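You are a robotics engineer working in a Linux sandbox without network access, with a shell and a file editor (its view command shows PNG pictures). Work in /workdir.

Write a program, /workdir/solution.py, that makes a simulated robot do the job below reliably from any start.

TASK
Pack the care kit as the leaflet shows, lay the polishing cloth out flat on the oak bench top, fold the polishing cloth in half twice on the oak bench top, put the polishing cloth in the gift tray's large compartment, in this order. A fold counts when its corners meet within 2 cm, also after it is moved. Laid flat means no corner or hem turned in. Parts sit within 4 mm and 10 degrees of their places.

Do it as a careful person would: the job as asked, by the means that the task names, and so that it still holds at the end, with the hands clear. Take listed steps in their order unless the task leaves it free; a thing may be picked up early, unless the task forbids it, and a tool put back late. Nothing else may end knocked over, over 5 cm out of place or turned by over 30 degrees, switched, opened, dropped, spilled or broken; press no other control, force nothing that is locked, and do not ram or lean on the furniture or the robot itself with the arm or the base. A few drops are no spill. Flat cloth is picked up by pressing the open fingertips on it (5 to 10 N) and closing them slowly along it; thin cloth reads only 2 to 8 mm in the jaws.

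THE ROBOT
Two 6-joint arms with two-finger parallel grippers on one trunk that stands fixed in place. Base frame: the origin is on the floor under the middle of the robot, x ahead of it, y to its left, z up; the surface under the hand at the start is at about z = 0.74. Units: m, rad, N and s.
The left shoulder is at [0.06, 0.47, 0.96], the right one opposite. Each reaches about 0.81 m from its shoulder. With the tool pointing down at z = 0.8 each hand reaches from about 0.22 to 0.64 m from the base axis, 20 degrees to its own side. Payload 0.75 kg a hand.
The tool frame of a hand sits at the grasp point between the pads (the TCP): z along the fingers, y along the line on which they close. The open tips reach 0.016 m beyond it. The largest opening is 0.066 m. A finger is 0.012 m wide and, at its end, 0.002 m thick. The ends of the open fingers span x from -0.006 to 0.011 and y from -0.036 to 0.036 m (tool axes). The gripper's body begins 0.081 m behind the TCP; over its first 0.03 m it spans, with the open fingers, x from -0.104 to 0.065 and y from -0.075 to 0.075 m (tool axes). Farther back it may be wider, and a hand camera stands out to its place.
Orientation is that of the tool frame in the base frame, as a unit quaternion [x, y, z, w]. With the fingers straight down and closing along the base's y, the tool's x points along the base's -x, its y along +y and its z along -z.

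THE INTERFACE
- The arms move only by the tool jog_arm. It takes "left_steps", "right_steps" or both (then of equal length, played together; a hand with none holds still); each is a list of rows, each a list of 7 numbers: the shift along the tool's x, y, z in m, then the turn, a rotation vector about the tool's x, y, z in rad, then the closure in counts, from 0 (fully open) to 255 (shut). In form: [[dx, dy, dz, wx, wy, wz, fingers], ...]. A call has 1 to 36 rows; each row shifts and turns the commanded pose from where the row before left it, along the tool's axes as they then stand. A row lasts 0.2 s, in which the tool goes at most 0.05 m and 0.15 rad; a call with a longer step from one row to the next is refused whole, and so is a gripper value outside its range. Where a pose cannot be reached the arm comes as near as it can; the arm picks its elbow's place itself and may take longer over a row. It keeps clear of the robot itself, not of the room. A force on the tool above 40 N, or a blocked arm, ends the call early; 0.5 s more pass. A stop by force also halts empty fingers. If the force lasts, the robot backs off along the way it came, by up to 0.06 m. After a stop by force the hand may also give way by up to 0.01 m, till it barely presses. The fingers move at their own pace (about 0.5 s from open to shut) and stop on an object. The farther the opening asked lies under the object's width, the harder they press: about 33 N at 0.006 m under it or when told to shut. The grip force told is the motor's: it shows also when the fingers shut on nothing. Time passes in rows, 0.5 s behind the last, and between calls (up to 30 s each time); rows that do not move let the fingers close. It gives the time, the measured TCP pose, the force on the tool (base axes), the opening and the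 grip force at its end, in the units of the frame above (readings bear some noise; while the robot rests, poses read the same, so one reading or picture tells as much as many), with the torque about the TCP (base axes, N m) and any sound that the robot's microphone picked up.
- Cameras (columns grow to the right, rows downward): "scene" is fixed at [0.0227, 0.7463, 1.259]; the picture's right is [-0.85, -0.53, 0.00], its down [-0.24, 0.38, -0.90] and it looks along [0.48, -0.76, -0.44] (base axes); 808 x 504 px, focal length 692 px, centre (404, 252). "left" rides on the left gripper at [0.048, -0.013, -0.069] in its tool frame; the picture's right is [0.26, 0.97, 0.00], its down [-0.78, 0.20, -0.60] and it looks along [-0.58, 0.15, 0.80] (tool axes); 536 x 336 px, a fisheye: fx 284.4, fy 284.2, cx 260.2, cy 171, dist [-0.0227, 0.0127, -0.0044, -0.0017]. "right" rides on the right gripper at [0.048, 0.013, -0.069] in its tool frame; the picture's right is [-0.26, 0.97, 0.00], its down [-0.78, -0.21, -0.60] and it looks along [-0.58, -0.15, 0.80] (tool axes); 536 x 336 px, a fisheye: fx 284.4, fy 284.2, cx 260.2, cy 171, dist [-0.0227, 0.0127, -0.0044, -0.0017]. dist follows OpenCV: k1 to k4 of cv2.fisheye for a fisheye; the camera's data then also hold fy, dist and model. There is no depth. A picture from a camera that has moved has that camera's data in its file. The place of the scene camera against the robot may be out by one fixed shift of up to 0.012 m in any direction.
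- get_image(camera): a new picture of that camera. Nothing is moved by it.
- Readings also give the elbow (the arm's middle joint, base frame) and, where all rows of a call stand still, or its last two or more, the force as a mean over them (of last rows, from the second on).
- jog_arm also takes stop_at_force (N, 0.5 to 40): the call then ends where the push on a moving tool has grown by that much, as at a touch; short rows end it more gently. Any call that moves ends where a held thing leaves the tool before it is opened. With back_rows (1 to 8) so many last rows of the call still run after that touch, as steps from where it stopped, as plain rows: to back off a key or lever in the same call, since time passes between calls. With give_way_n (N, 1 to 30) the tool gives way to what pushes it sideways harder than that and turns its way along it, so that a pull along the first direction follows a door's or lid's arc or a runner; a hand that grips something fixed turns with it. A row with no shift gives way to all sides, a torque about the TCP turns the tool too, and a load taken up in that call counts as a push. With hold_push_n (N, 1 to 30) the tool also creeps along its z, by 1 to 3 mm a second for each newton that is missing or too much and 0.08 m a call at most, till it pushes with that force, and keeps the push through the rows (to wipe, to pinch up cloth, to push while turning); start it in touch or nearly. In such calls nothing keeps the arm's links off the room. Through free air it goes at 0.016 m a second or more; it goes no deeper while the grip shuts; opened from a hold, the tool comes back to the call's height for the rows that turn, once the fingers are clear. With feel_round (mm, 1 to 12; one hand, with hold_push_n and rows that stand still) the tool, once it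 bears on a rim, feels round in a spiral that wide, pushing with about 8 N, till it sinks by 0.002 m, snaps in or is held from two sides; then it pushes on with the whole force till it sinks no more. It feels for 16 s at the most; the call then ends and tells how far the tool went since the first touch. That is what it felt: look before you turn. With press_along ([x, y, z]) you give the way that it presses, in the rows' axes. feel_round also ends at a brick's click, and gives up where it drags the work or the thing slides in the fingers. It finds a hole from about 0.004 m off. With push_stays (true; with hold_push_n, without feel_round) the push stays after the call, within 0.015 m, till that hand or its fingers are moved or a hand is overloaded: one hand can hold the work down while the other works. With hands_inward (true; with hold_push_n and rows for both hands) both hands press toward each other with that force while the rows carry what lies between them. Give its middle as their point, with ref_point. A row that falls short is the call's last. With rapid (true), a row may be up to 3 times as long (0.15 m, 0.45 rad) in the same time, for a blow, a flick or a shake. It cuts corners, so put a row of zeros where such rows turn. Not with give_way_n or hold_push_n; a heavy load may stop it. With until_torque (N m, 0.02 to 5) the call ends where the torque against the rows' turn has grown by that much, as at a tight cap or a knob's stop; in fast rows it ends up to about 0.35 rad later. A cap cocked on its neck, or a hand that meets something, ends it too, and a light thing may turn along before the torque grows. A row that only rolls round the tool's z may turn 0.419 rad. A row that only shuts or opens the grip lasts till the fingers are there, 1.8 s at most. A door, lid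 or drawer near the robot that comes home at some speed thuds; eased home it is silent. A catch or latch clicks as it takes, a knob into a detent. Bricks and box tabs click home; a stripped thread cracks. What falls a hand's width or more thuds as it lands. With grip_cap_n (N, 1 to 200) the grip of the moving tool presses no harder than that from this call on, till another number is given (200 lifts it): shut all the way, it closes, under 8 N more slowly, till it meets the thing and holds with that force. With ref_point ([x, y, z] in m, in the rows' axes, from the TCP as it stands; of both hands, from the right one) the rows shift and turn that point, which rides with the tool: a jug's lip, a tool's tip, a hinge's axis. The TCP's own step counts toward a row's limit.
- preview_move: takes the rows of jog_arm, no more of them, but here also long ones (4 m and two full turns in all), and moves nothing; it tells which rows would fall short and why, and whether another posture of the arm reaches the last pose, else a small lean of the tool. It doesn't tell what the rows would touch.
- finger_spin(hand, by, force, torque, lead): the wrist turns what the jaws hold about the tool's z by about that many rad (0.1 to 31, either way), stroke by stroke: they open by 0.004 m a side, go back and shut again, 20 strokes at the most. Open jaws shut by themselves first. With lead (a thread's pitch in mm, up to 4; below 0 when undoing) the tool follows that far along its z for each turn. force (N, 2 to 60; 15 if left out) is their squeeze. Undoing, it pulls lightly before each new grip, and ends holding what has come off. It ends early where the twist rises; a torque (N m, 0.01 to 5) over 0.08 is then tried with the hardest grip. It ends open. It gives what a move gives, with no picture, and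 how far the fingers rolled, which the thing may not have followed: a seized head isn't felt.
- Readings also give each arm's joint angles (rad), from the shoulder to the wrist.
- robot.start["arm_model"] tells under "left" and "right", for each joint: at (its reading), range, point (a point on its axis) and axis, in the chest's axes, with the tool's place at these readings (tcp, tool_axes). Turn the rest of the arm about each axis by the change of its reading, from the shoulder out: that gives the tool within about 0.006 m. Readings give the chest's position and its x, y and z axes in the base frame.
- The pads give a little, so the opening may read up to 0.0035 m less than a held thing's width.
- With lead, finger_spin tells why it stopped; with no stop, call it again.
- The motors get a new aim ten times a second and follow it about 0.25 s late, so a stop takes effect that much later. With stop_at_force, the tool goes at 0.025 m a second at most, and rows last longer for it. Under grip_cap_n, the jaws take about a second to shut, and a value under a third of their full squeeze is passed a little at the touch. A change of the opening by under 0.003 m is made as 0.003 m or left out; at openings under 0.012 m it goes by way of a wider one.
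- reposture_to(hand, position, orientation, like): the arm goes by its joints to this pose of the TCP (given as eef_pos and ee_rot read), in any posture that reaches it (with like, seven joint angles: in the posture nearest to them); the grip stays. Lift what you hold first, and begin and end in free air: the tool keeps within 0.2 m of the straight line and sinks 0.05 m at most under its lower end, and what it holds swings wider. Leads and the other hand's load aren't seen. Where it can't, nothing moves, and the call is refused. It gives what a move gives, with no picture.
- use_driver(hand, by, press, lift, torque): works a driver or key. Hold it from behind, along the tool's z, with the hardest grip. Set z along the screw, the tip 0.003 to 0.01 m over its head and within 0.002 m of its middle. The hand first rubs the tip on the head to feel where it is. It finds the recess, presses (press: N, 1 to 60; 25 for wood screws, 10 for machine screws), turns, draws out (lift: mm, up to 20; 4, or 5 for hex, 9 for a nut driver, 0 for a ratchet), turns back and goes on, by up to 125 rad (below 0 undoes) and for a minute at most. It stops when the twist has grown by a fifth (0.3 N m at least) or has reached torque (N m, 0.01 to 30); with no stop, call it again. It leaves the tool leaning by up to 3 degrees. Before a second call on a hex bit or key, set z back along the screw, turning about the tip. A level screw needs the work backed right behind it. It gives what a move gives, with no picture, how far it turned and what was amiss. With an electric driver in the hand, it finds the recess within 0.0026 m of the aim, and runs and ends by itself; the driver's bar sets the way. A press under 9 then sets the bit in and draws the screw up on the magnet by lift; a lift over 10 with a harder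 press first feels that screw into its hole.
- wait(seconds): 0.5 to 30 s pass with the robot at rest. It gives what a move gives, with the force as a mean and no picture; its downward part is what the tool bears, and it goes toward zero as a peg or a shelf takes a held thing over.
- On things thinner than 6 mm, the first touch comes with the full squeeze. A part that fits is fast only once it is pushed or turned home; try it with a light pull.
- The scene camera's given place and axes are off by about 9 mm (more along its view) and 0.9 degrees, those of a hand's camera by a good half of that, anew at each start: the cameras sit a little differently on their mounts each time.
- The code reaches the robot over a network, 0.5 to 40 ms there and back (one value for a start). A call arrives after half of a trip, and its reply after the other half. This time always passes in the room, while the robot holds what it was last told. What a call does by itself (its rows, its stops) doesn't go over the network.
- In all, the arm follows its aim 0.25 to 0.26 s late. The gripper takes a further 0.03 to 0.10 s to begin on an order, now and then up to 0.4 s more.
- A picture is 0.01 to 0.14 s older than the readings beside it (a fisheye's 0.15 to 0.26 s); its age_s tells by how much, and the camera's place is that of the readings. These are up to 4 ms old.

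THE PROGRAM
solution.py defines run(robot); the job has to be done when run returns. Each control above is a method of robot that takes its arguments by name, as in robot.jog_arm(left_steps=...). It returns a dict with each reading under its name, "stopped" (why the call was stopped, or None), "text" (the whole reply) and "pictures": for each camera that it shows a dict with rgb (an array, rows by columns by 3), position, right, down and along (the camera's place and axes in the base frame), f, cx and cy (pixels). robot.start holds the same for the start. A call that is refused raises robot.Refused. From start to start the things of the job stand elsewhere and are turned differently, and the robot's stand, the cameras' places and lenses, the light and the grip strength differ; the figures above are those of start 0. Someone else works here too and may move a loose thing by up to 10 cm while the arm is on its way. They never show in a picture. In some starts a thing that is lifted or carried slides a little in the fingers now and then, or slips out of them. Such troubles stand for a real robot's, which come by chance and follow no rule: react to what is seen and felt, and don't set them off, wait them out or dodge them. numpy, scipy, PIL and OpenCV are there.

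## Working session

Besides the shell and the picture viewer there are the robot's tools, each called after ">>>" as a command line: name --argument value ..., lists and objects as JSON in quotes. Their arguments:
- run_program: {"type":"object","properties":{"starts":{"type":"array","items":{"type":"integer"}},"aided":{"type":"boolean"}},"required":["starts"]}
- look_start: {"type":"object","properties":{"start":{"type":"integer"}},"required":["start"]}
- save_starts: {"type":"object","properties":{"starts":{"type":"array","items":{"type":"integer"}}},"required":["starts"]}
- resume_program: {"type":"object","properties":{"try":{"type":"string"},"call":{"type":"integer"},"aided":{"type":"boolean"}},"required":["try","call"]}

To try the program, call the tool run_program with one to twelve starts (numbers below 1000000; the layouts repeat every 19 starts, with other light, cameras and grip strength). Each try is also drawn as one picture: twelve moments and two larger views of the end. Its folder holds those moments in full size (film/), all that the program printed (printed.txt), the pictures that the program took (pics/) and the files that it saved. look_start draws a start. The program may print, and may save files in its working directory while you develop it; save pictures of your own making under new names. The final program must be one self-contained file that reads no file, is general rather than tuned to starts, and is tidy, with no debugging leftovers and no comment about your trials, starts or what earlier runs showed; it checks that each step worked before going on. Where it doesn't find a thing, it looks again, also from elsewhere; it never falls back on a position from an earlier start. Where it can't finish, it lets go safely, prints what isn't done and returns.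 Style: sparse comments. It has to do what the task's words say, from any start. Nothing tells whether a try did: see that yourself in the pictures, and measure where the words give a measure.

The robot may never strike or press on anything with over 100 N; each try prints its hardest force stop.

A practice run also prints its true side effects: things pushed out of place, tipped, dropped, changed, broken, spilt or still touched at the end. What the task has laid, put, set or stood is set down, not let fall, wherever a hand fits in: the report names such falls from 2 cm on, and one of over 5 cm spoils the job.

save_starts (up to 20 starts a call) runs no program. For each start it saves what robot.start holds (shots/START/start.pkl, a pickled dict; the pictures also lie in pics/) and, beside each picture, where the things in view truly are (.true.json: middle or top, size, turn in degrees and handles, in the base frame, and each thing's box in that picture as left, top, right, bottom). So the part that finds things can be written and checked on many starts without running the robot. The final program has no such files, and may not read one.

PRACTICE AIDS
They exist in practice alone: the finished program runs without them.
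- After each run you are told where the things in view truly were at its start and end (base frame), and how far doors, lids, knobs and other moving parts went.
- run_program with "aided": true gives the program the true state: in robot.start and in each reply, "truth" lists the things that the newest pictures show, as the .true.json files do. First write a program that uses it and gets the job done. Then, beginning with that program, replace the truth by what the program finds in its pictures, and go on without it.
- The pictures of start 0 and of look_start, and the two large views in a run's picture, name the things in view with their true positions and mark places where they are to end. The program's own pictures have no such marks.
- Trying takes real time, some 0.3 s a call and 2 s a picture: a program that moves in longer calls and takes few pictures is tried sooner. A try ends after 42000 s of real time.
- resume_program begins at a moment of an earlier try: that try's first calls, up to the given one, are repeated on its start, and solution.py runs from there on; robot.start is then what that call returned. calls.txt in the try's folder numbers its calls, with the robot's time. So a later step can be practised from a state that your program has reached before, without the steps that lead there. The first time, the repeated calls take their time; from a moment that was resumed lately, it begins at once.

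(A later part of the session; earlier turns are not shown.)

```bash
cd /workdir; cat src/l_folder.py
```

```text
class Hands:
    """The ways in which the hands take hold of cloth."""

    def __init__(self, rig):
        self.rig = rig

    def stances(self, arm, places, yaws, opening, give=0.0, floor=0.0, twist=0.0):
        """Orientations, the best first, with which both fingertips can stand on the bench at the places."""
        options = [(0.5 * k + 1.5 * abs(turn) + abs(lean), yaw + turn, lean) for k, yaw in enumerate(yaws)
                   for turn in np.arange(-give, give + 0.01, 0.2) for lean in np.arange(-0.6, 0.91, 0.1)]
        for _, yaw, lean in sorted(options):
            R = downward(yaw, lean)
            poses = [tip_pose(place, floor + height, R @ rz(-k * twist)) for k, place in enumerate(places)
                     for height in (0.0, 0.03, 0.065)]
            joints = [arm.solve(*pose, 0.008) for pose in poses]
            if all(q is not None and q[4] > 0.12 for q in joints) and all(
                    self.rig.hand_gap(pose, opening, touch=("bench",)) > 0.007 for pose in poses):
                yield yaw, R

    def stance(self, *args, **options):
        for found in self.stances(*args, **options):
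            return found
        raise Trouble("the hand has no room at the cloth")

    def hover(self, arm, place, R, opening=OPEN, floor=0.0, alone=True):
        self.rig.go(arm, arm.solve(*tip_pose(place, floor + 0.065, R)), opening, alone=alone, still=1)

    def touch(self, arm, place, R, opening, floor=0.0):
        self.rig.move({arm: [tip_pose(place, floor + h, R) for h in (0.05, 0.016)]}, 0.08, opening=opening, trust=1)
        self.rig.move({arm: [tip_pose(place, floor + 0.003, R)]}, 0.04, trust=0)

    def press(self, arm, steps, force):
        """Runs steps of pose and opening while the fingertips bear on the bench."""
        rows = [arm.row(q, opening) for pose, opening in steps for q in [arm.solve(*pose)] if q is not None]
        self.rig.push(arm, rows, force)

    def pinch(self, arm, drift=0 * UP, force=5):
        """Shuts the fingers along the bench, the one toward `drift` staying put, and tries the hold with a short lift."""
        (p, R), opening = arm.aim(), arm.opening
        widths = [opening] * 2 + list(np.linspace(opening, 0, 2 + round(opening / 0.0055))) + [0, 0]
        self.press(arm, [((p + drift * (opening - width) / 2, R), width) for width in widths], force)
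        arm.opening = 0.0
        with contextlib.suppress(Stopped):
            self.lift(arm, rise=0.018, still=2)
            return self.holds(arm)
        return False

    @staticmethod
    def holds(arm):
        return 0.0009 < arm.width < 0.025

    def let_go(self, *arms, opening=0.04, rise=0.07):
        self.rig.grip(arms, opening, 3)
        self.lift(*arms, rise=rise)

    def lift(self, *arms, rise=0.07, **options):
        poses = {arm: (arm.aim()[0] + rise * UP, arm.aim()[1]) for arm in arms}
        self.rig.move({arm: [(p, arm.leaning(p, R, 0.004))] for arm, (p, R) in poses.items()}, 0.12, **options)

    @staticmethod
    def over(arm, place, height, R):
        return tip_pose(place, height, arm.leaning(at(place, BENCH_Z + TIP + height), R))

    def drag(self, arm, start, end, twist=0.0):
        """Slides the cloth with the fingertips pressed on it."""
        yaw = bearing(start - arm.chain.shoulder) - twist / 2
        _, R = self.stance(arm, [start, end], [yaw, yaw + math.pi / 2, yaw - math.pi / 2], 0.012, 0.4, twist=twist)
        self.hover(arm, start, R, 0.012)
        self.touch(arm, start, R, 0.012)
        shares = np.r_[0, np.linspace(0, 1, int(norm(end - start) / 0.012) + 3), 1]
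        self.press(arm, [(tip_pose(start + t * (end - start), 0.003, R @ rz(-t * twist)), 0.012) for t in shares], 2)
        self.lift(arm)


class Folder(Hands):
    """Spreads and folds the cloth between the tray and the basket, and lays it in the tray."""
    AHEAD = heading(0)

    def __init__(self, rig, tray, bench, basket, side):
        super().__init__(rig)
        self.tray, self.basket, self.side, self.out = tray, basket, side, heading(side * math.pi / 2)
        self.main = rig.left if side > 0 else rig.right
        self.helper, self.wall, self.front = rig.other(self.main), side * bench.sides[side], bench.front
        self.origin = (max(bench.front, 0.24) + 0.008) * self.AHEAD + (tray.footprint() @ self.out[:2]).max() * self.out
        self.home = self.last_seen = self.spot(0.155, 0.175)
        self.tail = -self.AHEAD

    def spot(self, ahead, aside):
        """A place, measured from where the tray's side meets the bench's front edge."""
        return self.origin + ahead * self.AHEAD + aside * self.out

    def views(self, place, distance=0.4, ways=((0.0, 0.1),)):
        """Pictures of a place, slanted in those of the given ways that the arm can manage."""
        arm, ray, views = self.main, unit([-0.42, 0.05 * self.side, 0.9]), []
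        for toward, slant in ways:
            with contextlib.suppress(Trouble):
                q = viewpoint(self.rig, arm, at(place, BENCH_Z), distance, toward, slant, 0.4 * (toward - self.side), ray)
                self.rig.go(arm, q, OPEN, still=1)
                views.append(self.rig.look(arm))
        return views or sweep(self.rig, 0.32)

    def see(self, distance=0.4, z=BENCH_Z + 0.002):
        self.rig.park(self.helper)
        ways = (1.3, 0.45), (0, -0.1), (-1.3, 0.45)
        views = self.views(self.last_seen, distance, ways)
        outline = Outline(views, z)
        if outline.share < 0.04:
            outline = Outline(sweep(self.rig, 0.32), z)
            if outline.share < 0.04:
                raise Trouble("the cloth is nowhere to be seen")
            views = self.views(outline.centre, distance, ways)
            outline = Outline(views, z)
        for _ in range(3):
            if len(outline.hidden) > 10:
                views += self.views(outline.hidden[len(outline.hidden) // 2], distance)
                outline = Outline(views, z)
        self.last_seen = outline.centre
        return outline

    def see_basket(self):
        near, facing = self.basket.place, self.basket.yaw
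        basket = Basket.find(self.views(near, 0.4, ((1.0, 0.45), (-0.5, 0.2))), near, facing)
        if basket is None:
            views = sweep(self.rig, 0.38)
            for ahead, aside in itertools.product((0.2, 0.42), (0.2, 0.42)):
                basket = basket or Basket.find(views, self.spot(ahead, aside), facing)
        if basket is None:
            raise Trouble("the basket is nowhere to be seen")
        self.basket, self.rig.room["basket"] = basket, basket.solids()
        return basket

    def move_basket(self, goal):
        """Slides the basket by its near wall; turns it where there is room."""
        def hold(place, yaw):
            return self.over(arm, place - Basket.RIM.mean() * heading(yaw), 0.035, downward(yaw - self.side * math.pi / 2))
        arm = self.main
        for _ in range(5):
            basket = self.see_basket()
            if norm(basket.place - goal.place) < 0.015 and abs(basket.yaw - goal.yaw) < 0.12:
                return
            p, R = hold(basket.place, basket.yaw)
            self.rig.go(arm, arm.solve(p - 0.06 * R[:, 2], R), 0.03)
            self.rig.move({arm: [(p, R)]}, 0.08)
            self.rig.grip([arm], 0.0, 4)
            if self.holds(arm):
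                path = []
                for t in np.linspace(0, 1, 7)[1:]:
                    step = Basket(basket.place + t * (goal.place - basket.place), basket.yaw + t * (goal.yaw - basket.yaw))
                    excess = (step.footprint() @ self.out[:2]).max() + 0.012 - self.wall
                    path.append(hold(step.place - (t < 1) * max(0.0, excess) * self.out, step.yaw))
                with contextlib.suppress(Stopped):
                    self.rig.move({arm: path}, 0.08)
                yaw = bearing(-arm.pose()[1][:, 0]) + self.side * math.pi / 2
                self.basket = Basket(at(arm.tips(), 0) + Basket.RIM.mean() * heading(yaw), yaw)
                self.rig.room["basket"] = self.basket.solids()
            self.rig.grip([arm], 0.024, 3)
            self.lift(arm, rise=0.06)
        raise Trouble("the basket cannot be moved")

    def draw_out(self):
        """Pinches the cloth at the basket's wall and draws it over that wall, so that two corners trail behind."""
        arm, leave = self.main, -self.out
        self.move_basket(Basket(self.spot(0.19, 0.49), 0.0))
        middle, R = self.basket.place - 0.02 * self.AHEAD, downward(bearing(leave), 0.4)
        for depth in (0.06, 0.05, 0.04):
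            self.hover(arm, middle + depth * leave, R, 0.04, 0.03)
            self.touch(arm, middle + depth * leave, R, 0.04, 0.007)
            if self.pinch(arm):
                self.last_seen, self.tail = middle + 0.3 * leave, -leave
                path = (0.06, 0.1), (0.135, 0.11), (0.24, 0.065), (0.33, 0.03), (0.395, 0.02), (0.395, 0.012)
                self.rig.move({arm: [self.over(arm, middle + far * leave, height, R) for far, height in path]}, 0.1)
                self.let_go(arm, rise=0.09)
                return self.see_basket()
            self.let_go(arm)
        raise Trouble("the cloth cannot be pinched in the basket")

    def turn(self, outline, to, by):
        """Slides and turns the cloth under the open fingertips."""
        arm, yaw = self.main, bearing(outline.centre - self.main.chain.shoulder) - by / 2
        self.hover(arm, outline.centre, downward(yaw))
        self.touch(arm, outline.centre, downward(yaw), OPEN)
        count = int(max(abs(by) / 0.09, norm(to - outline.centre) / 0.012)) + 3
        self.press(arm, [(tip_pose(outline.centre + t * (to - outline.centre), 0.003, downward(yaw + t * by)), OPEN)
                         for t in np.r_[0, np.linspace(0, 1, count), 1]], 3)
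        self.lift(arm)
        self.last_seen, self.tail = to, rz(0.8 * by) @ self.tail

    def take_middle(self, place, floor):
        """Pinches the cloth with both fingers on it, at a place or as near to it as there is room."""
        arm, yaw = self.main, -self.side * math.pi / 2
        for step, way in itertools.product((0.0, 0.015, 0.03), np.arange(4) * math.pi / 2):
            for _, R in self.stances(arm, [place + step * heading(way)], [yaw, 0.0], 0.04, 0.8, floor):
                self.hover(arm, place + step * heading(way), R, 0.04, 0.03)
                self.touch(arm, place + step * heading(way), R, 0.04, floor + 0.002)
                if self.pinch(arm):
                    return
                raise Trouble("the cloth cannot be pinched")
        raise Trouble("the hand has no room at the cloth")

    def make_way(self, poses):
        """Moves the helping hand, with its hold on the cloth, as little as leaves the other one room for some poses."""
        arm, rig, joints = self.helper, self.rig, [self.main.solve(*pose) for pose in poses]
        if min(rig.apart(arm, arm.goal, q) for q in joints) > 0.02:
            return
        options = itertools.product(np.arange(0, 0.15, 0.02), (0.03, 0.05, 0.07, 0.1), (0.4, 0.7, 1.0))
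        for aside, height, lean in sorted(options, key=lambda o: math.hypot(o[0], o[1]) + 0.02 * o[2]):
            R = rot(np.cross(self.out, UP) * lean) @ arm.upright()
            poses = [(arm.aim()[0] + 0.025 * UP, arm.aim()[1]), self.over(arm, arm.tips() - aside * self.out, height, R)]
            track = arm.track([(p, arm.leaning(p, R, 0.004)) for p, R in poses], pieces=6)
            if track and min(rig.apart(arm, track[-1], q) for q in joints) > 0.02 and all(
                    q[4] > 0.1 and rig.arm_gap(arm, q) > 0.008 for q in track[5:]):
                return rig.follow({arm: track}, 0.1)
        raise Trouble("the hands have no room side by side")

    def approach(self, arm, place, R, opening, alone):
        if not alone:
            self.make_way([tip_pose(place, height, R) for height in (0.0, 0.03, 0.065)])
        self.hover(arm, place, R, opening, alone=alone)

    def trail(self):
        """Lets the cloth hang from one hand and draws it out along the bench, away from the robot."""
        arm, start, end = self.main, self.spot(0.04, 0.12), self.spot(0.34, 0.22)
        here, R = arm.tips(), downward(bearing(end - start) - self.side * math.pi / 2)
        self.rig.move({arm: [self.over(arm, here, 0.2, arm.aim()[1]), self.over(arm, here, 0.42, arm.upright())]}, 0.18)
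        self.rig.follow({arm: [arm.solve(*self.over(arm, start, 0.4, R))]}, 0.15, still=3)
        self.rig.move({arm: [self.over(arm, start + (end - start) * share, height, R)
                             for share, height in ((0, 0.28), (0.75, 0.06), (1, 0.035), (1, 0.012))]}, 0.15)
        self.let_go(arm)
        self.last_seen, self.tail = end + 0.14 * unit(start - end), unit(start - end)

    def lay(self, width):
        """Lets the cloth hang between both hands and draws it onto the bench toward the robot."""
        a, b = (at(arm.tips(), 0) for arm in (self.helper, self.main))
        reach = max(x for x in np.arange(0, 0.33, 0.005) if norm(self.spot(x, 0.07) - at(self.helper.chain.shoulder, 0)) < 0.745)
        far, near = self.spot(reach, 0.07 + width / 2), self.spot(max(-0.025, reach - 0.3), 0.09 + width / 2)
        turn, up, down = wrap(bearing(self.out) - bearing(b - a)), {}, {}
        for arm, sign in ((self.helper, -1), (self.main, 1)):
            def pose(place, height, share=1.0, lean=0.0):
                spin = np.clip(turn, arm.goal[5] - 2.4, arm.goal[5] + 2.4)
                R = rot(np.cross(UP, sign * unit(b - a)) * 0.2) @ arm.upright()
                return self.over(arm, place, height, ry(lean) @ rz(share * spin) @ blend(arm.aim()[1], R, min(1.0, 2 * share)))
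            up[arm] = []
            for t in np.linspace(0, 1, 6):
                half = sign * (t * width + (1 - t) * max(norm(b - a), 0.16)) / 2 * heading(bearing(b - a) + t * turn)
                middle = a + unit(b - a) * max(norm(b - a), 0.16) / 2
                up[arm].append(pose((1 - t) * middle + t * (far - 0.1 * self.AHEAD) + half, min(0.32, 0.1 + 0.7 * t), t))
            up[arm].append(pose(far + half, 0.3))
            down[arm] = [pose(far + (near - far) * share + half, height, 1, 0.2 * lean) for share, height, lean in
                         ((0, 0.255, 0), (0.36, 0.15, 0), (0.72, 0.05, 0.7), (1, 0.03, 1), (1, 0.01, 1))]
        self.rig.move(up, 0.15, still=3)
        self.rig.move(down, 0.15)
        self.let_go(*down, opening=0.03)
        self.last_seen, self.tail = near + 0.12 * self.AHEAD, -self.AHEAD
        outline = self.see()
        self.tow(outline, outline.centre + (self.spot(0.36, 0) - outline.extreme(self.AHEAD)) @ self.AHEAD * self.AHEAD, -outline.yaw())

    def tow(self, outline, to, by=0.0):
        """Slides the cloth's middle to a place, pulling where the cloth swings round by about the angle wanted."""
        way, length = unit(to - outline.centre), norm(to - outline.centre)
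        arms = outline.inside(0.035) - outline.centre
        arms = arms[arms @ way > 0.45 * (arms @ way).max()]
        radii, before = np.linalg.norm(arms, axis=1), np.arctan2(np.cross(way, arms)[:, 2], arms @ way)
        turns = 2 * np.arctan(np.tan(before / 2) * np.exp(-length * radii / (radii ** 2 + 0.013 * outline.share))) - before
        best = np.argmin(np.abs(turns - by) - 1.5 * arms @ way)
        self.drag(self.main, outline.centre + arms[best], to + rz(turns[best]) @ arms[best], turns[best])
        self.last_seen, self.tail = to, rz(turns[best]) @ self.tail

    def clear_place(self, outline, to, by=0.0):
        """The nearest place for the cloth's middle that keeps it on the bench and off the tray when turned."""
        points = to + np.vstack([(outline.points - outline.centre) @ rz(t * by).T for t in (0.5, 0.75, 1)]) - self.origin
        return to + max(0.0, 0.002 - (points @ self.AHEAD).min()) * self.AHEAD + max(0.0, 0.02 - (points @ self.out).min()) * self.out

    def unroll(self, outline):
        """Draws the cloth away from where it falls short, which rolls out what is tucked under it."""
        ahead, aside = outline.shortfall()[1] @ np.column_stack([self.AHEAD, self.out])
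        legs = [self.spot(0.185 - 0.04 * np.sign(ahead), 0.41), self.home + 0.005 * self.AHEAD]
        if aside > 0:
            legs = [self.spot(0.185 + 0.03 * np.sign(ahead), 0.41), self.spot(0.195 - 0.03 * np.sign(ahead), 0.19)]
        self.tow(outline, legs[0], -outline.yaw())
        outline = self.see()
        self.tow(outline, self.clear_place(outline, legs[1], -outline.yaw()), -outline.yaw())

    def grips(self, outline):
        """The two corners, the helping hand's first, that most likely end one hem; None if there are no such."""
        def chance(pair):
            return pair[0].chance(self.tail) * pair[1].chance(self.tail) * (1 + outline.is_hem(*pair))
        pair = max((p for p in itertools.combinations(outline.corners, 2)
                    if 0.08 < norm(p[0].place - p[1].place) < 0.295 and chance(p) > 0.3), key=chance, default=None)
        return pair[::-1] if pair and np.cross(pair[0].spoke, pair[1].spoke)[2] * self.side > 0 else pair

    def open_out(self, outline):
        """Hangs the cloth from the best hold that its outline offers, and lays it down again."""
        for k in range(8):
            pair = self.grips(outline)
            if pair is None:
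                break
            first, second = pair
            self.tail = unit(first.spoke + second.spoke)
            ahead, aside = (first.place - self.origin) @ np.column_stack([self.AHEAD, self.out])
            by = wrap(bearing(self.out + 0.25 * self.AHEAD) - bearing(second.place - first.place))
            if 0.005 < ahead < 0.11 + 0.01 * k and 0.015 < aside < 0.085 + 0.01 * k and abs(by) < 0.45:
                return self.lay(self.take_pair(outline, first, second))
            by *= abs(by) > 0.35
            if outline.share > 0.62 and by:
                there = self.spot(0.19, 0.4 if (outline.centre - self.origin) @ self.out < 0.3 else 0.19)
                self.tow(outline, self.clear_place(outline, there, np.clip(by, -0.7, 0.7)), by)
            else:
                self.turn(outline, self.clear_place(outline, self.spot(0.05, 0.06) - rz(by) @ first.spoke, by), 1.1 * by)
            outline = self.see()
        place, inward = outline.straight_edge(sorted(outline.corners, key=lambda c: -c.chance(self.tail))[:2])
        self.take_hem(self.main, outline, place, inward, heading(wrap(2 * bearing(inward) + math.pi) / 2), least=0.031)
        return self.trail()

    def take_pair(self, outline, first, second):
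        """Takes a hem at both its corners; gives how far apart the hands may go."""
        width = np.clip(norm(second.place - first.place) + 0.015, 0.23, 0.268) if outline.is_hem(first, second) else 0.268
        for arm, corner, other in ((self.helper, first, second), (self.main, second, first)):
            toward, inset = unit(other.place - corner.place), 0.02 if corner.angle > 1.25 else 0.028
            along = unit(max(corner.legs, key=lambda leg: leg @ toward) + 0.4 * toward)
            inward = np.cross(along, UP) * np.sign(np.cross(along, UP) @ sum(corner.legs))
            self.take_hem(arm, outline, corner.place + inset * along, inward, along, alone=arm is self.helper)
            width -= inset
        return width

    def spread(self):
        """Works the cloth until it lies flat, squarely in front of both hands."""
        parked, unrolled, failures = Basket(self.spot(0.47, 0.45), 0.0), 0.0, 0
        for _ in range(40):
            outline = self.see()
            try:
                if outline.covers(self.basket.place) or outline.mask[outline.PLAN.fill(self.basket.footprint())].mean() > 0.5:
                    self.draw_out()
                elif failures % 3 == 2 or outline.mask[outline.PLAN.fill(self.basket.footprint())].mean() > 0.02:
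                    self.take_middle((outline.extreme(heading(failures)) + outline.centre) / 2, 0.0)
                    self.trail()
                elif norm(self.basket.place - parked.place) > 0.05:
                    self.move_basket(parked)
                elif (outline.extreme(-self.AHEAD) - self.origin) @ self.AHEAD < -0.004:
                    self.tow(outline, self.clear_place(outline, self.home) + 0.015 * self.AHEAD)
                elif outline.flat():
                    if norm(self.home - outline.centre) < 0.015 and abs(outline.yaw()) < 0.1:
                        return outline
                    if abs(outline.yaw()) > 0.3:
                        self.unroll(outline)
                    else:
                        (self.tow if norm(self.home - outline.centre) > 0.04 else self.turn)(outline, self.home, -outline.yaw())
                elif outline.share > max(0.65, unrolled + 0.02):
                    unrolled = outline.share
                    self.unroll(outline)
                else:
                    unrolled = 0.0
                    self.open_out(outline)
                failures = 0
            except Trouble:
                failures += 1
                self.recover()
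        raise Trouble("the cloth does not lie flat")

    def recover(self):
        """Sets down whatever of the cloth the hands hold and raises them."""
        for arm in (self.helper, self.main):
            with contextlib.suppress(Trouble):
                holders = [a for a in self.rig.arms if a.opening == 0 and self.holds(a)]
                if holders == [arm] and arm.tips()[2] > BENCH_Z + 0.025:
                    self.rig.park(self.rig.other(arm))
                    self.trail() if arm is self.main else self.rig.move(
                        {arm: [self.over(arm, self.spot(0.13, 0.09), height, arm.upright())
                               for height in (max(0.06, arm.tips()[2] - BENCH_Z - 0.05), 0.012)]}, 0.12)
            with contextlib.suppress(Trouble):
                if arm.opening == 0 or arm.tips()[2] < BENCH_Z + 0.05:
                    self.let_go(arm, opening=0.03)

    def corners(self, outline):
        """The outline's corners: near and far ones, each on the tray's side first."""
        return [outline.extreme(a * self.AHEAD + b * self.out) for a in (-1, 1) for b in (-1, 1)]

    def take_hem(self, arm, outline, place, inward, along, inset=0.0, alone=True, least=0.022, layers=1, yaw=None):
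        """Pinches a hem with one finger on the cloth and one beside it; gives the length of cloth in the jaws.

        With an inset, `place` is a corner and the hold lies that far along the hem from it."""
        def middle():
            start = outline.hem(place + 0.014 * inward, -along) if inset else place
            return outline.hem(start + inset * along, -inward) + (bite - opening / 2) * inward
        for bite in least + np.array([0, 0.002, 0.005, 0.009, 0.014]):
            opening = bite + 0.007
            _, R = self.stance(arm, [middle()], [bearing(along) if yaw is None else yaw], opening, 0.2)
            R = rot(np.cross(inward, UP) * 0.03 * layers) @ R
            self.approach(arm, middle(), R, 0.05, alone)
            if not outline.refresh(self.rig.look(arm)):
                raise Trouble("the cloth has moved")
            self.touch(arm, middle(), R, opening)
            if self.pinch(arm, inward * (layers == 1), 5 * layers):
                return bite
            self.let_go(arm, opening=0.02, rise=0.03)
        raise Trouble("the cloth's hem cannot be pinched")

    def turn_over(self, before, holds, way, slid, height):
        """Swings held hems round the fold line to the places that `holds` gives with the bites, and strokes them out."""
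        facing = {arm: arm.upright() for arm in holds}
        for angles in ((1.5, 1.0), (0.65, 0.3, 0.0)):
            moved = before.slide([self.rig.look(arm) for arm in holds], way, 0.07, slid)
            self.rig.move({arm: [self.over(arm, moved(place) + (radius * math.cos(a) - 0.14) * way,
                                           height + 0.003 + radius * math.sin(a), facing[arm])
                                 for a in angles for radius in [0.133 - bite - 0.012 * math.sin(a)]]
                           for arm, (place, bite) in holds.items()}, 0.1, still=1)
        self.rig.grip(list(holds), 0.02, 2)
        strokes = {arm: [self.over(arm, arm.tips() + far * way, height + rise, facing[arm])
                         for far, rise in ((0.008, 0), (bite + 0.02, 0.008))] for arm, (_, bite) in holds.items()}
        self.rig.move({arm: [(p + 0.01 * abs(R[2, 1]) * UP, R) for p, R in poses] for arm, poses in strokes.items()}, 0.05)
        self.lift(*holds)
        self.last_seen = moved(before.hem(before.centre + 0.13 * way, way)) - 0.07 * way

    def smooth(self, corner, way, height):
        """Brushes out over a corner just above the layers, which tips over a flap that stands up there."""
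        arm, start, end = self.main, corner - 0.095 * way, corner + 0.015 * way
        R = downward(wrap(2 * bearing(way)) / 2)
        self.hover(arm, start, R, 0.02)
        self.rig.move({arm: [self.over(arm, place, height + rise, R) for place, rise in
                             ((start, 0.004), (start + 0.015 * way, 0), (end, 0), (end, 0.04))]}, 0.06)

    def first_fold(self, outline):
        """Carries the near corners to the far ones, a hand each; lifting them draws the far ones into reach."""
        before, (n0, n1, f0, f1) = copy.copy(outline), self.corners(outline)
        ahead = unit(f0 + f1 - n0 - n1)
        aside = np.cross(UP, ahead) * self.side
        sides = {self.helper: (n0, aside), self.main: (n1, -aside)}
        bites = {arm: self.take_hem(arm, outline, corner, ahead, along, 0.016, arm is self.helper)
                 for arm, (corner, along) in sides.items()}
        middle = (self.main.tips() + self.helper.tips()) / 2
        half = min(0.12, norm(self.main.tips() - middle))
        back = (self.front + 0.025 - middle @ self.AHEAD) * ahead
        self.rig.move({arm: [self.over(arm, middle - half * along + share * back, height, downward(bearing(along)))
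                             for share, height in ((0, 0.1), (1, 0.175))]
                       for arm, (_, along) in sides.items()}, 0.12, still=2)
        middle = (before.hem(f0 - 0.014 * ahead, -aside) + before.hem(f1 - 0.014 * ahead, aside)) / 2
        holds = {arm: (before.hem(middle - half * along, ahead), bites[arm]) for arm, (_, along) in sides.items()}
        self.turn_over(before, holds, ahead, 0.2, 0.007)

    def second_fold(self, outline):
        """Carries the strip's end at the tray over to its other end."""
        arm, before, (n0, n1, f0, f1) = self.main, copy.copy(outline), self.corners(outline)
        along = unit(n1 + f1 - n0 - f0)
        ahead = np.cross(along, UP) * self.side
        bite = self.take_hem(arm, outline, f0, along, -ahead, 0.072, least=0.03, layers=2, yaw=bearing(ahead))
        self.rig.move({arm: [self.over(arm, arm.tips() + far * along, height, arm.upright())
                             for far, height in ((0.015, 0.05), (0.05, 0.085))]}, 0.1, still=2)
        place = before.hem(before.hem(f1 - 0.014 * along, ahead) - 0.062 * ahead, along)
        self.turn_over(before, {arm: (place, bite)}, along, 0.08, 0.011)

    def shake_out(self, outline, outward):
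        """Undoes the folds by drawing off the top layer from its hem toward `outward`."""
        self.take_hem(self.main, outline, outline.hem(outline.centre + 0.05 * outward, outward), -outward, heading(wrap(2 * bearing(outward) + math.pi) / 2))
        self.trail()

    def take_spine(self, outline):
        """Slips one finger under the packet's folded side; gives where the packet's middle lies from the hand."""
        arm, (n0, n1, f0, f1) = self.main, self.corners(outline)
        along = unit(n1 + f1 - n0 - f0 + self.side * np.cross(UP, f0 + f1 - n0 - n1))
        ahead = np.cross(along, UP) * self.side
        R = downward(bearing(ahead), 0.6, bearing(along))
        for bite in (0.008, 0.013, 0.018):
            self.hover(arm, outline.hem((n0 + f0) / 2, -along), R, 0.04)
            if not outline.refresh(self.rig.look(arm)):
                raise Trouble("the cloth has moved")
            spine = outline.hem((n0 + f0) / 2, -along)

            def pose(depth, opening, height=0.001):
                return tip_pose(spine + depth * along, height, R)[0] + R[:, 1] * self.side * opening / 2, R
            self.rig.move({arm: [pose(-0.014, 0.04, h) for h in (0.04, 0.014)]}, 0.08, trust=1)
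            self.rig.move({arm: [pose(-0.014, 0.04)]}, 0.04, trust=0)
            steps = [(-0.014, 0.04), *np.linspace((-0.014, 0.04), (bite, 0.04), 5),
                     *np.linspace((bite, 0.04), (bite + 0.004, 0), 8)] + [(bite + 0.004, 0)] * 2
            self.press(arm, [(pose(*step), step[1]) for step in steps], 3)
            if self.holds(arm):
                return ahead
            self.let_go(arm, opening=0.02)
        raise Trouble("the folded cloth cannot be taken")

    def stow(self, outline):
        """Draws the packet over the tray's wall into the large compartment."""
        arm, ahead = self.main, self.take_spine(outline)
        middle = at(self.tray.world([-0.034, 0, 0]), 0)
        inward = max((heading(self.tray.yaw + k * math.pi / 2) for k in range(4)), key=lambda d: -d @ self.out)
        start, first, last = at(arm.tips(), 0), arm.aim()[1], downward(bearing(np.cross(UP, inward) * self.side))
        middle = middle + ((start - outline.centre) @ ahead) * np.cross(UP, inward) * self.side
        marks = ((start + 0.02 * inward, 0.04, 0.2), (middle - 0.14 * inward, 0.065, 0.6), (middle - 0.06 * inward, 0.065, 1),
                 (middle + 0.02 * inward, 0.05, 1), (middle + 0.05 * inward, 0.016, 1))
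        self.rig.move({arm: [self.over(arm, place, height, blend(first, last, t)) for place, height, t in marks]}, 0.1, trust=1)
        self.let_go(arm, opening=0.03, rise=0.09)
        self.last_seen = middle
```

```bash
cd /workdir; cat src/k_outline.py; cat dev/x_m.py; cat dev/x_cloth.py
```

```text
class Corner:
    """A point of the cloth's outline that may be one of its own corners."""

    def __init__(self, outline, index):
        def along(a, b):
            return outline.points[(index + np.arange(a, b, np.sign(b))) % len(outline.points)]

        def blur(a, b):
            return sample(outline.blur, outline.PLAN.cells(along(a, b))).mean()
        self.index, self.place, self.spoke = index, outline.points[index], outline.points[index] - outline.centre
        self.legs = [unit(along(12 * s, 22 * s).mean(0) - along(2 * s, 9 * s).mean(0)) for s in (1, -1)]
        self.angle, self.blur = angle(*self.legs), blur(-5, 5) + 0.23 * max(blur(3, 25), blur(-3, -25))

    def chance(self, tail):
        """Own corners tend to be square, to lie flat, to stand far out and to trail behind."""
        odds = math.exp(1.25 * unit(self.spoke) @ tail + 16 * norm(self.spoke) - 2.5 * abs(self.angle - 1.5) - 300 * self.blur - 0.3)
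        return odds / (1 + odds)


class Outline:
    """The cloth as seen from above. Where the views disagree on its edge (`blur`), it is off the bench."""
    SIDE = 0.28
    PLAN = Plan((0.1, -0.8), (1.0, 0.8), 0.002)

    def __init__(self, views, z=BENCH_Z + 0.002):
        self.z = z
        cloth, ground, seen = np.any([self.classify(view) for view in views], 0)
        self.blur = cv2.distanceTransform(morph(cloth, cv2.MORPH_CLOSE, 2).astype(np.uint8), cv2.DIST_L2, 3) * self.PLAN.cell
        self.trace(cloth & ~ground)
        self.hidden = self.PLAN.xy[morph(self.mask, cv2.MORPH_DILATE, 2) & ~seen]

    def classify(self, view):
        colours, seen = self.PLAN.lay(view, self.z)
        seen &= np.linalg.norm(self.PLAN.xy - view.c[:2], axis=-1) < 1.6 * (view.c[2] - self.z)
        return seen & is_cloth(colours), seen & (is_wood(colours) | is_tray(colours)), seen

    def trace(self, mask):
        mask = largest(morph(morph(mask, cv2.MORPH_CLOSE, 2), cv2.MORPH_OPEN, 1))
        self.mask = ndimage.binary_fill_holes(mask)
        self.share, self.corners = self.mask.sum() * (self.PLAN.cell / self.SIDE) ** 2, []
        if self.share < 0.04:
            return
        self.centre = at(self.PLAN.xy[self.mask].mean(0), 0)
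        ring = cv2.findContours(self.mask.astype(np.uint8), cv2.RETR_EXTERNAL, cv2.CHAIN_APPROX_NONE)[0][0][:, 0]
        ring = ndimage.gaussian_filter1d(self.PLAN.places(ring), 0.8, axis=0, mode="wrap")
        run = np.r_[0, np.cumsum(np.linalg.norm(np.diff(ring, axis=0), axis=1))]
        marks = np.arange(0, run[-1], self.PLAN.cell)
        self.points = np.column_stack([np.interp(marks, run, ring[:, 0]), np.interp(marks, run, ring[:, 1]), 0 * marks])
        before, after = unit(self.points - np.roll(self.points, 12, 0)), unit(np.roll(self.points, -12, 0) - self.points)
        bend = np.arctan2(np.cross(before, after)[:, 2], (before * after).sum(1))
        bend *= np.sign(bend.sum())
        peaks = (bend > 0.65) & (bend == ndimage.maximum_filter1d(bend, 25, mode="wrap"))
        self.corners = [Corner(self, i) for i in np.flatnonzero(peaks)]

    def refresh(self, view):
        """Takes a close picture's word for what it shows; tells whether the cloth is still where it was."""
        cloth, ground, _ = self.classify(view)
        changed = (cloth & ~self.mask) | (ground & self.mask)
        self.trace(cloth | (self.mask & ~ground))
        return self.share >= 0.04 and not morph(changed, cv2.MORPH_OPEN, 9).any()

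    def extreme(self, direction):
        return self.points[np.argmax(self.points @ direction)]

    def inside(self, margin):
        """Places on the cloth that keep a margin from its edge, or as much of one as there is."""
        depth = cv2.distanceTransform(self.mask.astype(np.uint8), cv2.DIST_L2, 5) * self.PLAN.cell
        places = self.PLAN.xy[depth >= min(margin, 0.7 * depth.max())]
        return np.column_stack([places, np.zeros(len(places))])

    def covers(self, place):
        return sample(self.mask.astype(np.float32), self.PLAN.cells(place)) > 0.5

    def hem(self, place, outward):
        """Where the cloth ends on the line through a place."""
        line = at(place, 0) + np.arange(-0.08, 0.08, 0.001)[:, None] * outward
        inside = self.covers(line)
        if not inside.any():
            raise Trouble("the cloth's hem is not where it was")
        return line[inside][-1]

    def is_hem(self, a, b):
        """Whether one whole hem runs straight between two corners."""
        across, (i, j) = np.cross(UP, unit(b.place - a.place)), sorted((a.index, b.index))
        off = np.abs((self.points - a.place) @ across)
        bulge = min(off[i:j].max(), np.r_[off[j:], off[:i]].max())
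        return bulge < 0.025 and 0.19 < norm(b.place - a.place) < 0.295 and min(a.angle, b.angle) > 0.75

    def straight_edge(self, corners):
        """A place well along the longest straight edge that leaves one of the corners, and the way inward there."""
        def run(index, sense):
            line = self.points[(index + sense * np.arange(3, 76)) % len(self.points)]
            count = max(n for n in range(1, len(line)) if np.abs(np.cross(line[:n] - line[0], unit(line[n] - line[0]))).max() < 0.004)
            return line[:count + 1]
        line = max((run(k, sense) for k in [c.index for c in corners] or [0] for sense in (1, -1)), key=len)
        inward = np.cross(UP, unit(line[-1] - line[0]))
        return line[-len(line) // 8], inward * np.sign(inward @ (self.centre - line[-1]))

    def yaw(self):
        return wrap(4 * math.radians(cv2.minAreaRect((self.points[:, :2] * 1000).astype(np.float32))[2])) / 4

    def shortfall(self):
        """How far the cloth falls short of a full square at worst, and toward which side."""
        middle, _, degrees = cv2.minAreaRect((self.points[:, :2] * 1000).astype(np.float32))
        corners = rectangle(np.array(middle) / 1000, math.radians(degrees), self.SIDE / 2)
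        rim = np.linspace(corners, np.roll(corners, 1, 0), 12, endpoint=False).reshape(-1, 2)
        outside = cv2.distanceTransform((~self.mask).astype(np.uint8), cv2.DIST_L2, 5) * self.PLAN.cell
        misses = sample(outside, self.PLAN.cells(rim))
        return misses.max(), unit(at(rim[np.argmax(misses)], 0) - self.centre)

    def flat(self):
        square = sum(c.angle < 1.95 for c in self.corners) == len(self.corners) == 4
        return square and self.share > 0.915 and self.shortfall()[0] < 0.02

    def slide(self, views, outward, depth, farthest):
        """Finds how the cloth's end toward `outward` has slid inward; gives the map from old places to new."""
        end = self.points @ outward > self.extreme(outward) @ outward - depth
        normal = np.cross(UP, unit(np.roll(self.points, -3, 0) - np.roll(self.points, 3, 0)))[end][::2]
        points = self.points[end][::2]
        normal *= np.sign(((points - self.centre) * normal).sum())
        cloth, ground, _ = np.any([self.classify(view) for view in views], 0)
        field = cv2.GaussianBlur(np.where(ground, -1, cloth).astype(np.float32), (0, 0), 2)
        middle, across = points.mean(0), np.cross(UP, outward)
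        shifts = np.array([b * across - a * outward for a in np.arange(-0.01, farthest, 0.002)
                           for b in np.arange(-0.024, 0.025, 0.002)])
        best = (-np.inf,)
        for turn in np.arange(-0.16, 0.161, 0.01):
            inner, outer = (sample(field, self.PLAN.cells((points + s * normal - middle) @ rz(turn).T + middle + shifts[:, None]))
                            for s in (-0.003, 0.005))
            score = (np.minimum(inner, -outer).clip(0) + inner.clip(None, 0)).sum(1)
            best = max(best, (score.max(), turn, np.argmax(score)))
        if best[0] < 6:
            raise Trouble("the cloth's far hem is out of sight")
        return lambda p: rz(best[1]) @ (p - middle) + middle + shifts[best[2]]
exec(open('/workdir/dev/x_cloth.py').read().split('#MAIN')[0]); exec(open('/workdir/dev/mid.py').read())
def pairs(t):
    c=C(); b=min(([c[0]-c[1],c[3]-c[2]],[c[0]-c[3],c[1]-c[2]]),key=lambda r:max(map(norm,r))); log(t,mm(b))
LIMIT=480
def setup(robot):
    rig=Rig(begin(robot)); tray,bench,basket=cached(rig)
    rig.room['parts']=[Solid(tray.pocket(n)+UP*h/2,np.eye(3),(0,0,h/2),rad) for n,rad,h in zip(Tray.POCKETS,(.01,.022,.015,.025,.01),(.064,.048,.076,.046,.064))]
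    f=Folder(rig,tray,bench,basket,-1); G.ctx=dict(f=f,home=basket,quiet=('basket','walls')); f.last_seen=basket.place
    return f
#MAIN
@guarded
def run(robot):
    f=setup(robot); rig=f.rig; k=start_no()
    o=f.spread()
    take_line(f,o,.02,.04,5); drape(f,f.spot(.15,.045),math.pi/2)
    o=f.see(.25); pairs('F1'); par=[('r',(.02,.05,5),(.01,.05,4)),('r',(.02,.05,12),(.01,.05,4)),('l',(.02,.05,5),(.01,.04,4))][k%3]; log('CHECK',par)
    take_strip(f,o,*par); drape(f,f.spot(.03,.105),0,lean=.15)
    o=f.see(.2); f2()
import sys; sys.path[:0]=['/workdir/dev']
from tracer import *
import glob
trace(Folder,'see see_basket draw_out take_middle trail lay turn tow open_out spread recover take_hem first_fold second_fold take_spine stow smooth',saving=('see',))
_see=Folder.see
def see(s,*a,**k):
    if G.rec.clock>LIMIT and G.rec.tag!='': raise SystemError('time')
    return _see(s,*a,**k)
Folder.see=see; LIMIT=1250
def C(): return np.array(truth('polishing cloth')['own_corners'])+G.off
_pinch=Folder.pinch
def pinch(s,arm,*a):
    r=_pinch(s,arm,*a); s.rig.look(arm); c=C()-arm.tips(); log('pinch',arm.side,r,'%.1f'%(arm.width*1000),mm(min(c,key=norm))); return r
Folder.pinch=pinch
_grip=Rig.grip
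def grip(s,arms,*a,**k):
    if G.rec.tag in ('first_fold','second_fold'): s.look(arms[-1]); log('release',*[mm(x.tips()-[0,0,.74]) for x in arms],cloth())
    _grip(s,arms,*a,**k)
Rig.grip=grip
def at_state(robot,run):
    d='%s_start%d'%(run,start_no()); t=robot.start['clock']
    N=[int(re.search(r'state(\d+)',p).group(1)) for p in glob.glob('/workdir/runs/%s/state*.pkl'%d)]
    T=[(int(l.split()[0]),float(l.split()[1])) for l in open('/workdir/runs/%s/calls.txt'%d) if l[0].isdigit()]
    return resume(robot,d,min((abs(c-t),n) for n,c in T if n in N)[1])
def f1():
    c=C(); c=c[np.argsort(-c[:,1])]; r=[]
    for p in (c[:2],c[2:]): p=p[np.argsort(p[:,2])]; r.append(p[1]-p[0])
    log('F1',mm(r)); return max(map(norm,r))
def f2(t='F2'):
    c=C(); c=c[np.argsort(c[:,2])]; log(t,mm(c[1:]-c[0]),mm(max(norm((a-b)[:2]) for a in c for b in c)))
#MAIN
@guarded
def run(robot):
    rig=Rig(begin(robot)); tray,bench,basket=cached(rig); k=start_no()
    rig.room['parts']=[Solid(tray.pocket(n)+UP*h/2,np.eye(3),(0,0,h/2),rad) for n,rad,h in zip(Tray.POCKETS,(.01,.022,.015,.025,.01),(.064,.048,.076,.046,.064))]
    f=Folder(rig,tray,bench,basket,-1); G.ctx=dict(f=f,home=basket,quiet=('basket','walls'))
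    f.last_seen=basket.place
    for _ in range(8):
        try:
            f.first_fold(f.spread())
            o=f.see(.25)
            if f1()>.03: f.shake_out(o,f.AHEAD); continue
            f.second_fold(o)
            o=f.see(.2); f.views(o.centre,.2,((2.6,.3),(-2.6,.3))); f2()
            if G.rec.clock>750: f.stow(o); f.see(.2); f2('IN'); return
            f.shake_out(o,f.out)
        except Trouble as e: log('TROUBLE',e); f.recover()
```

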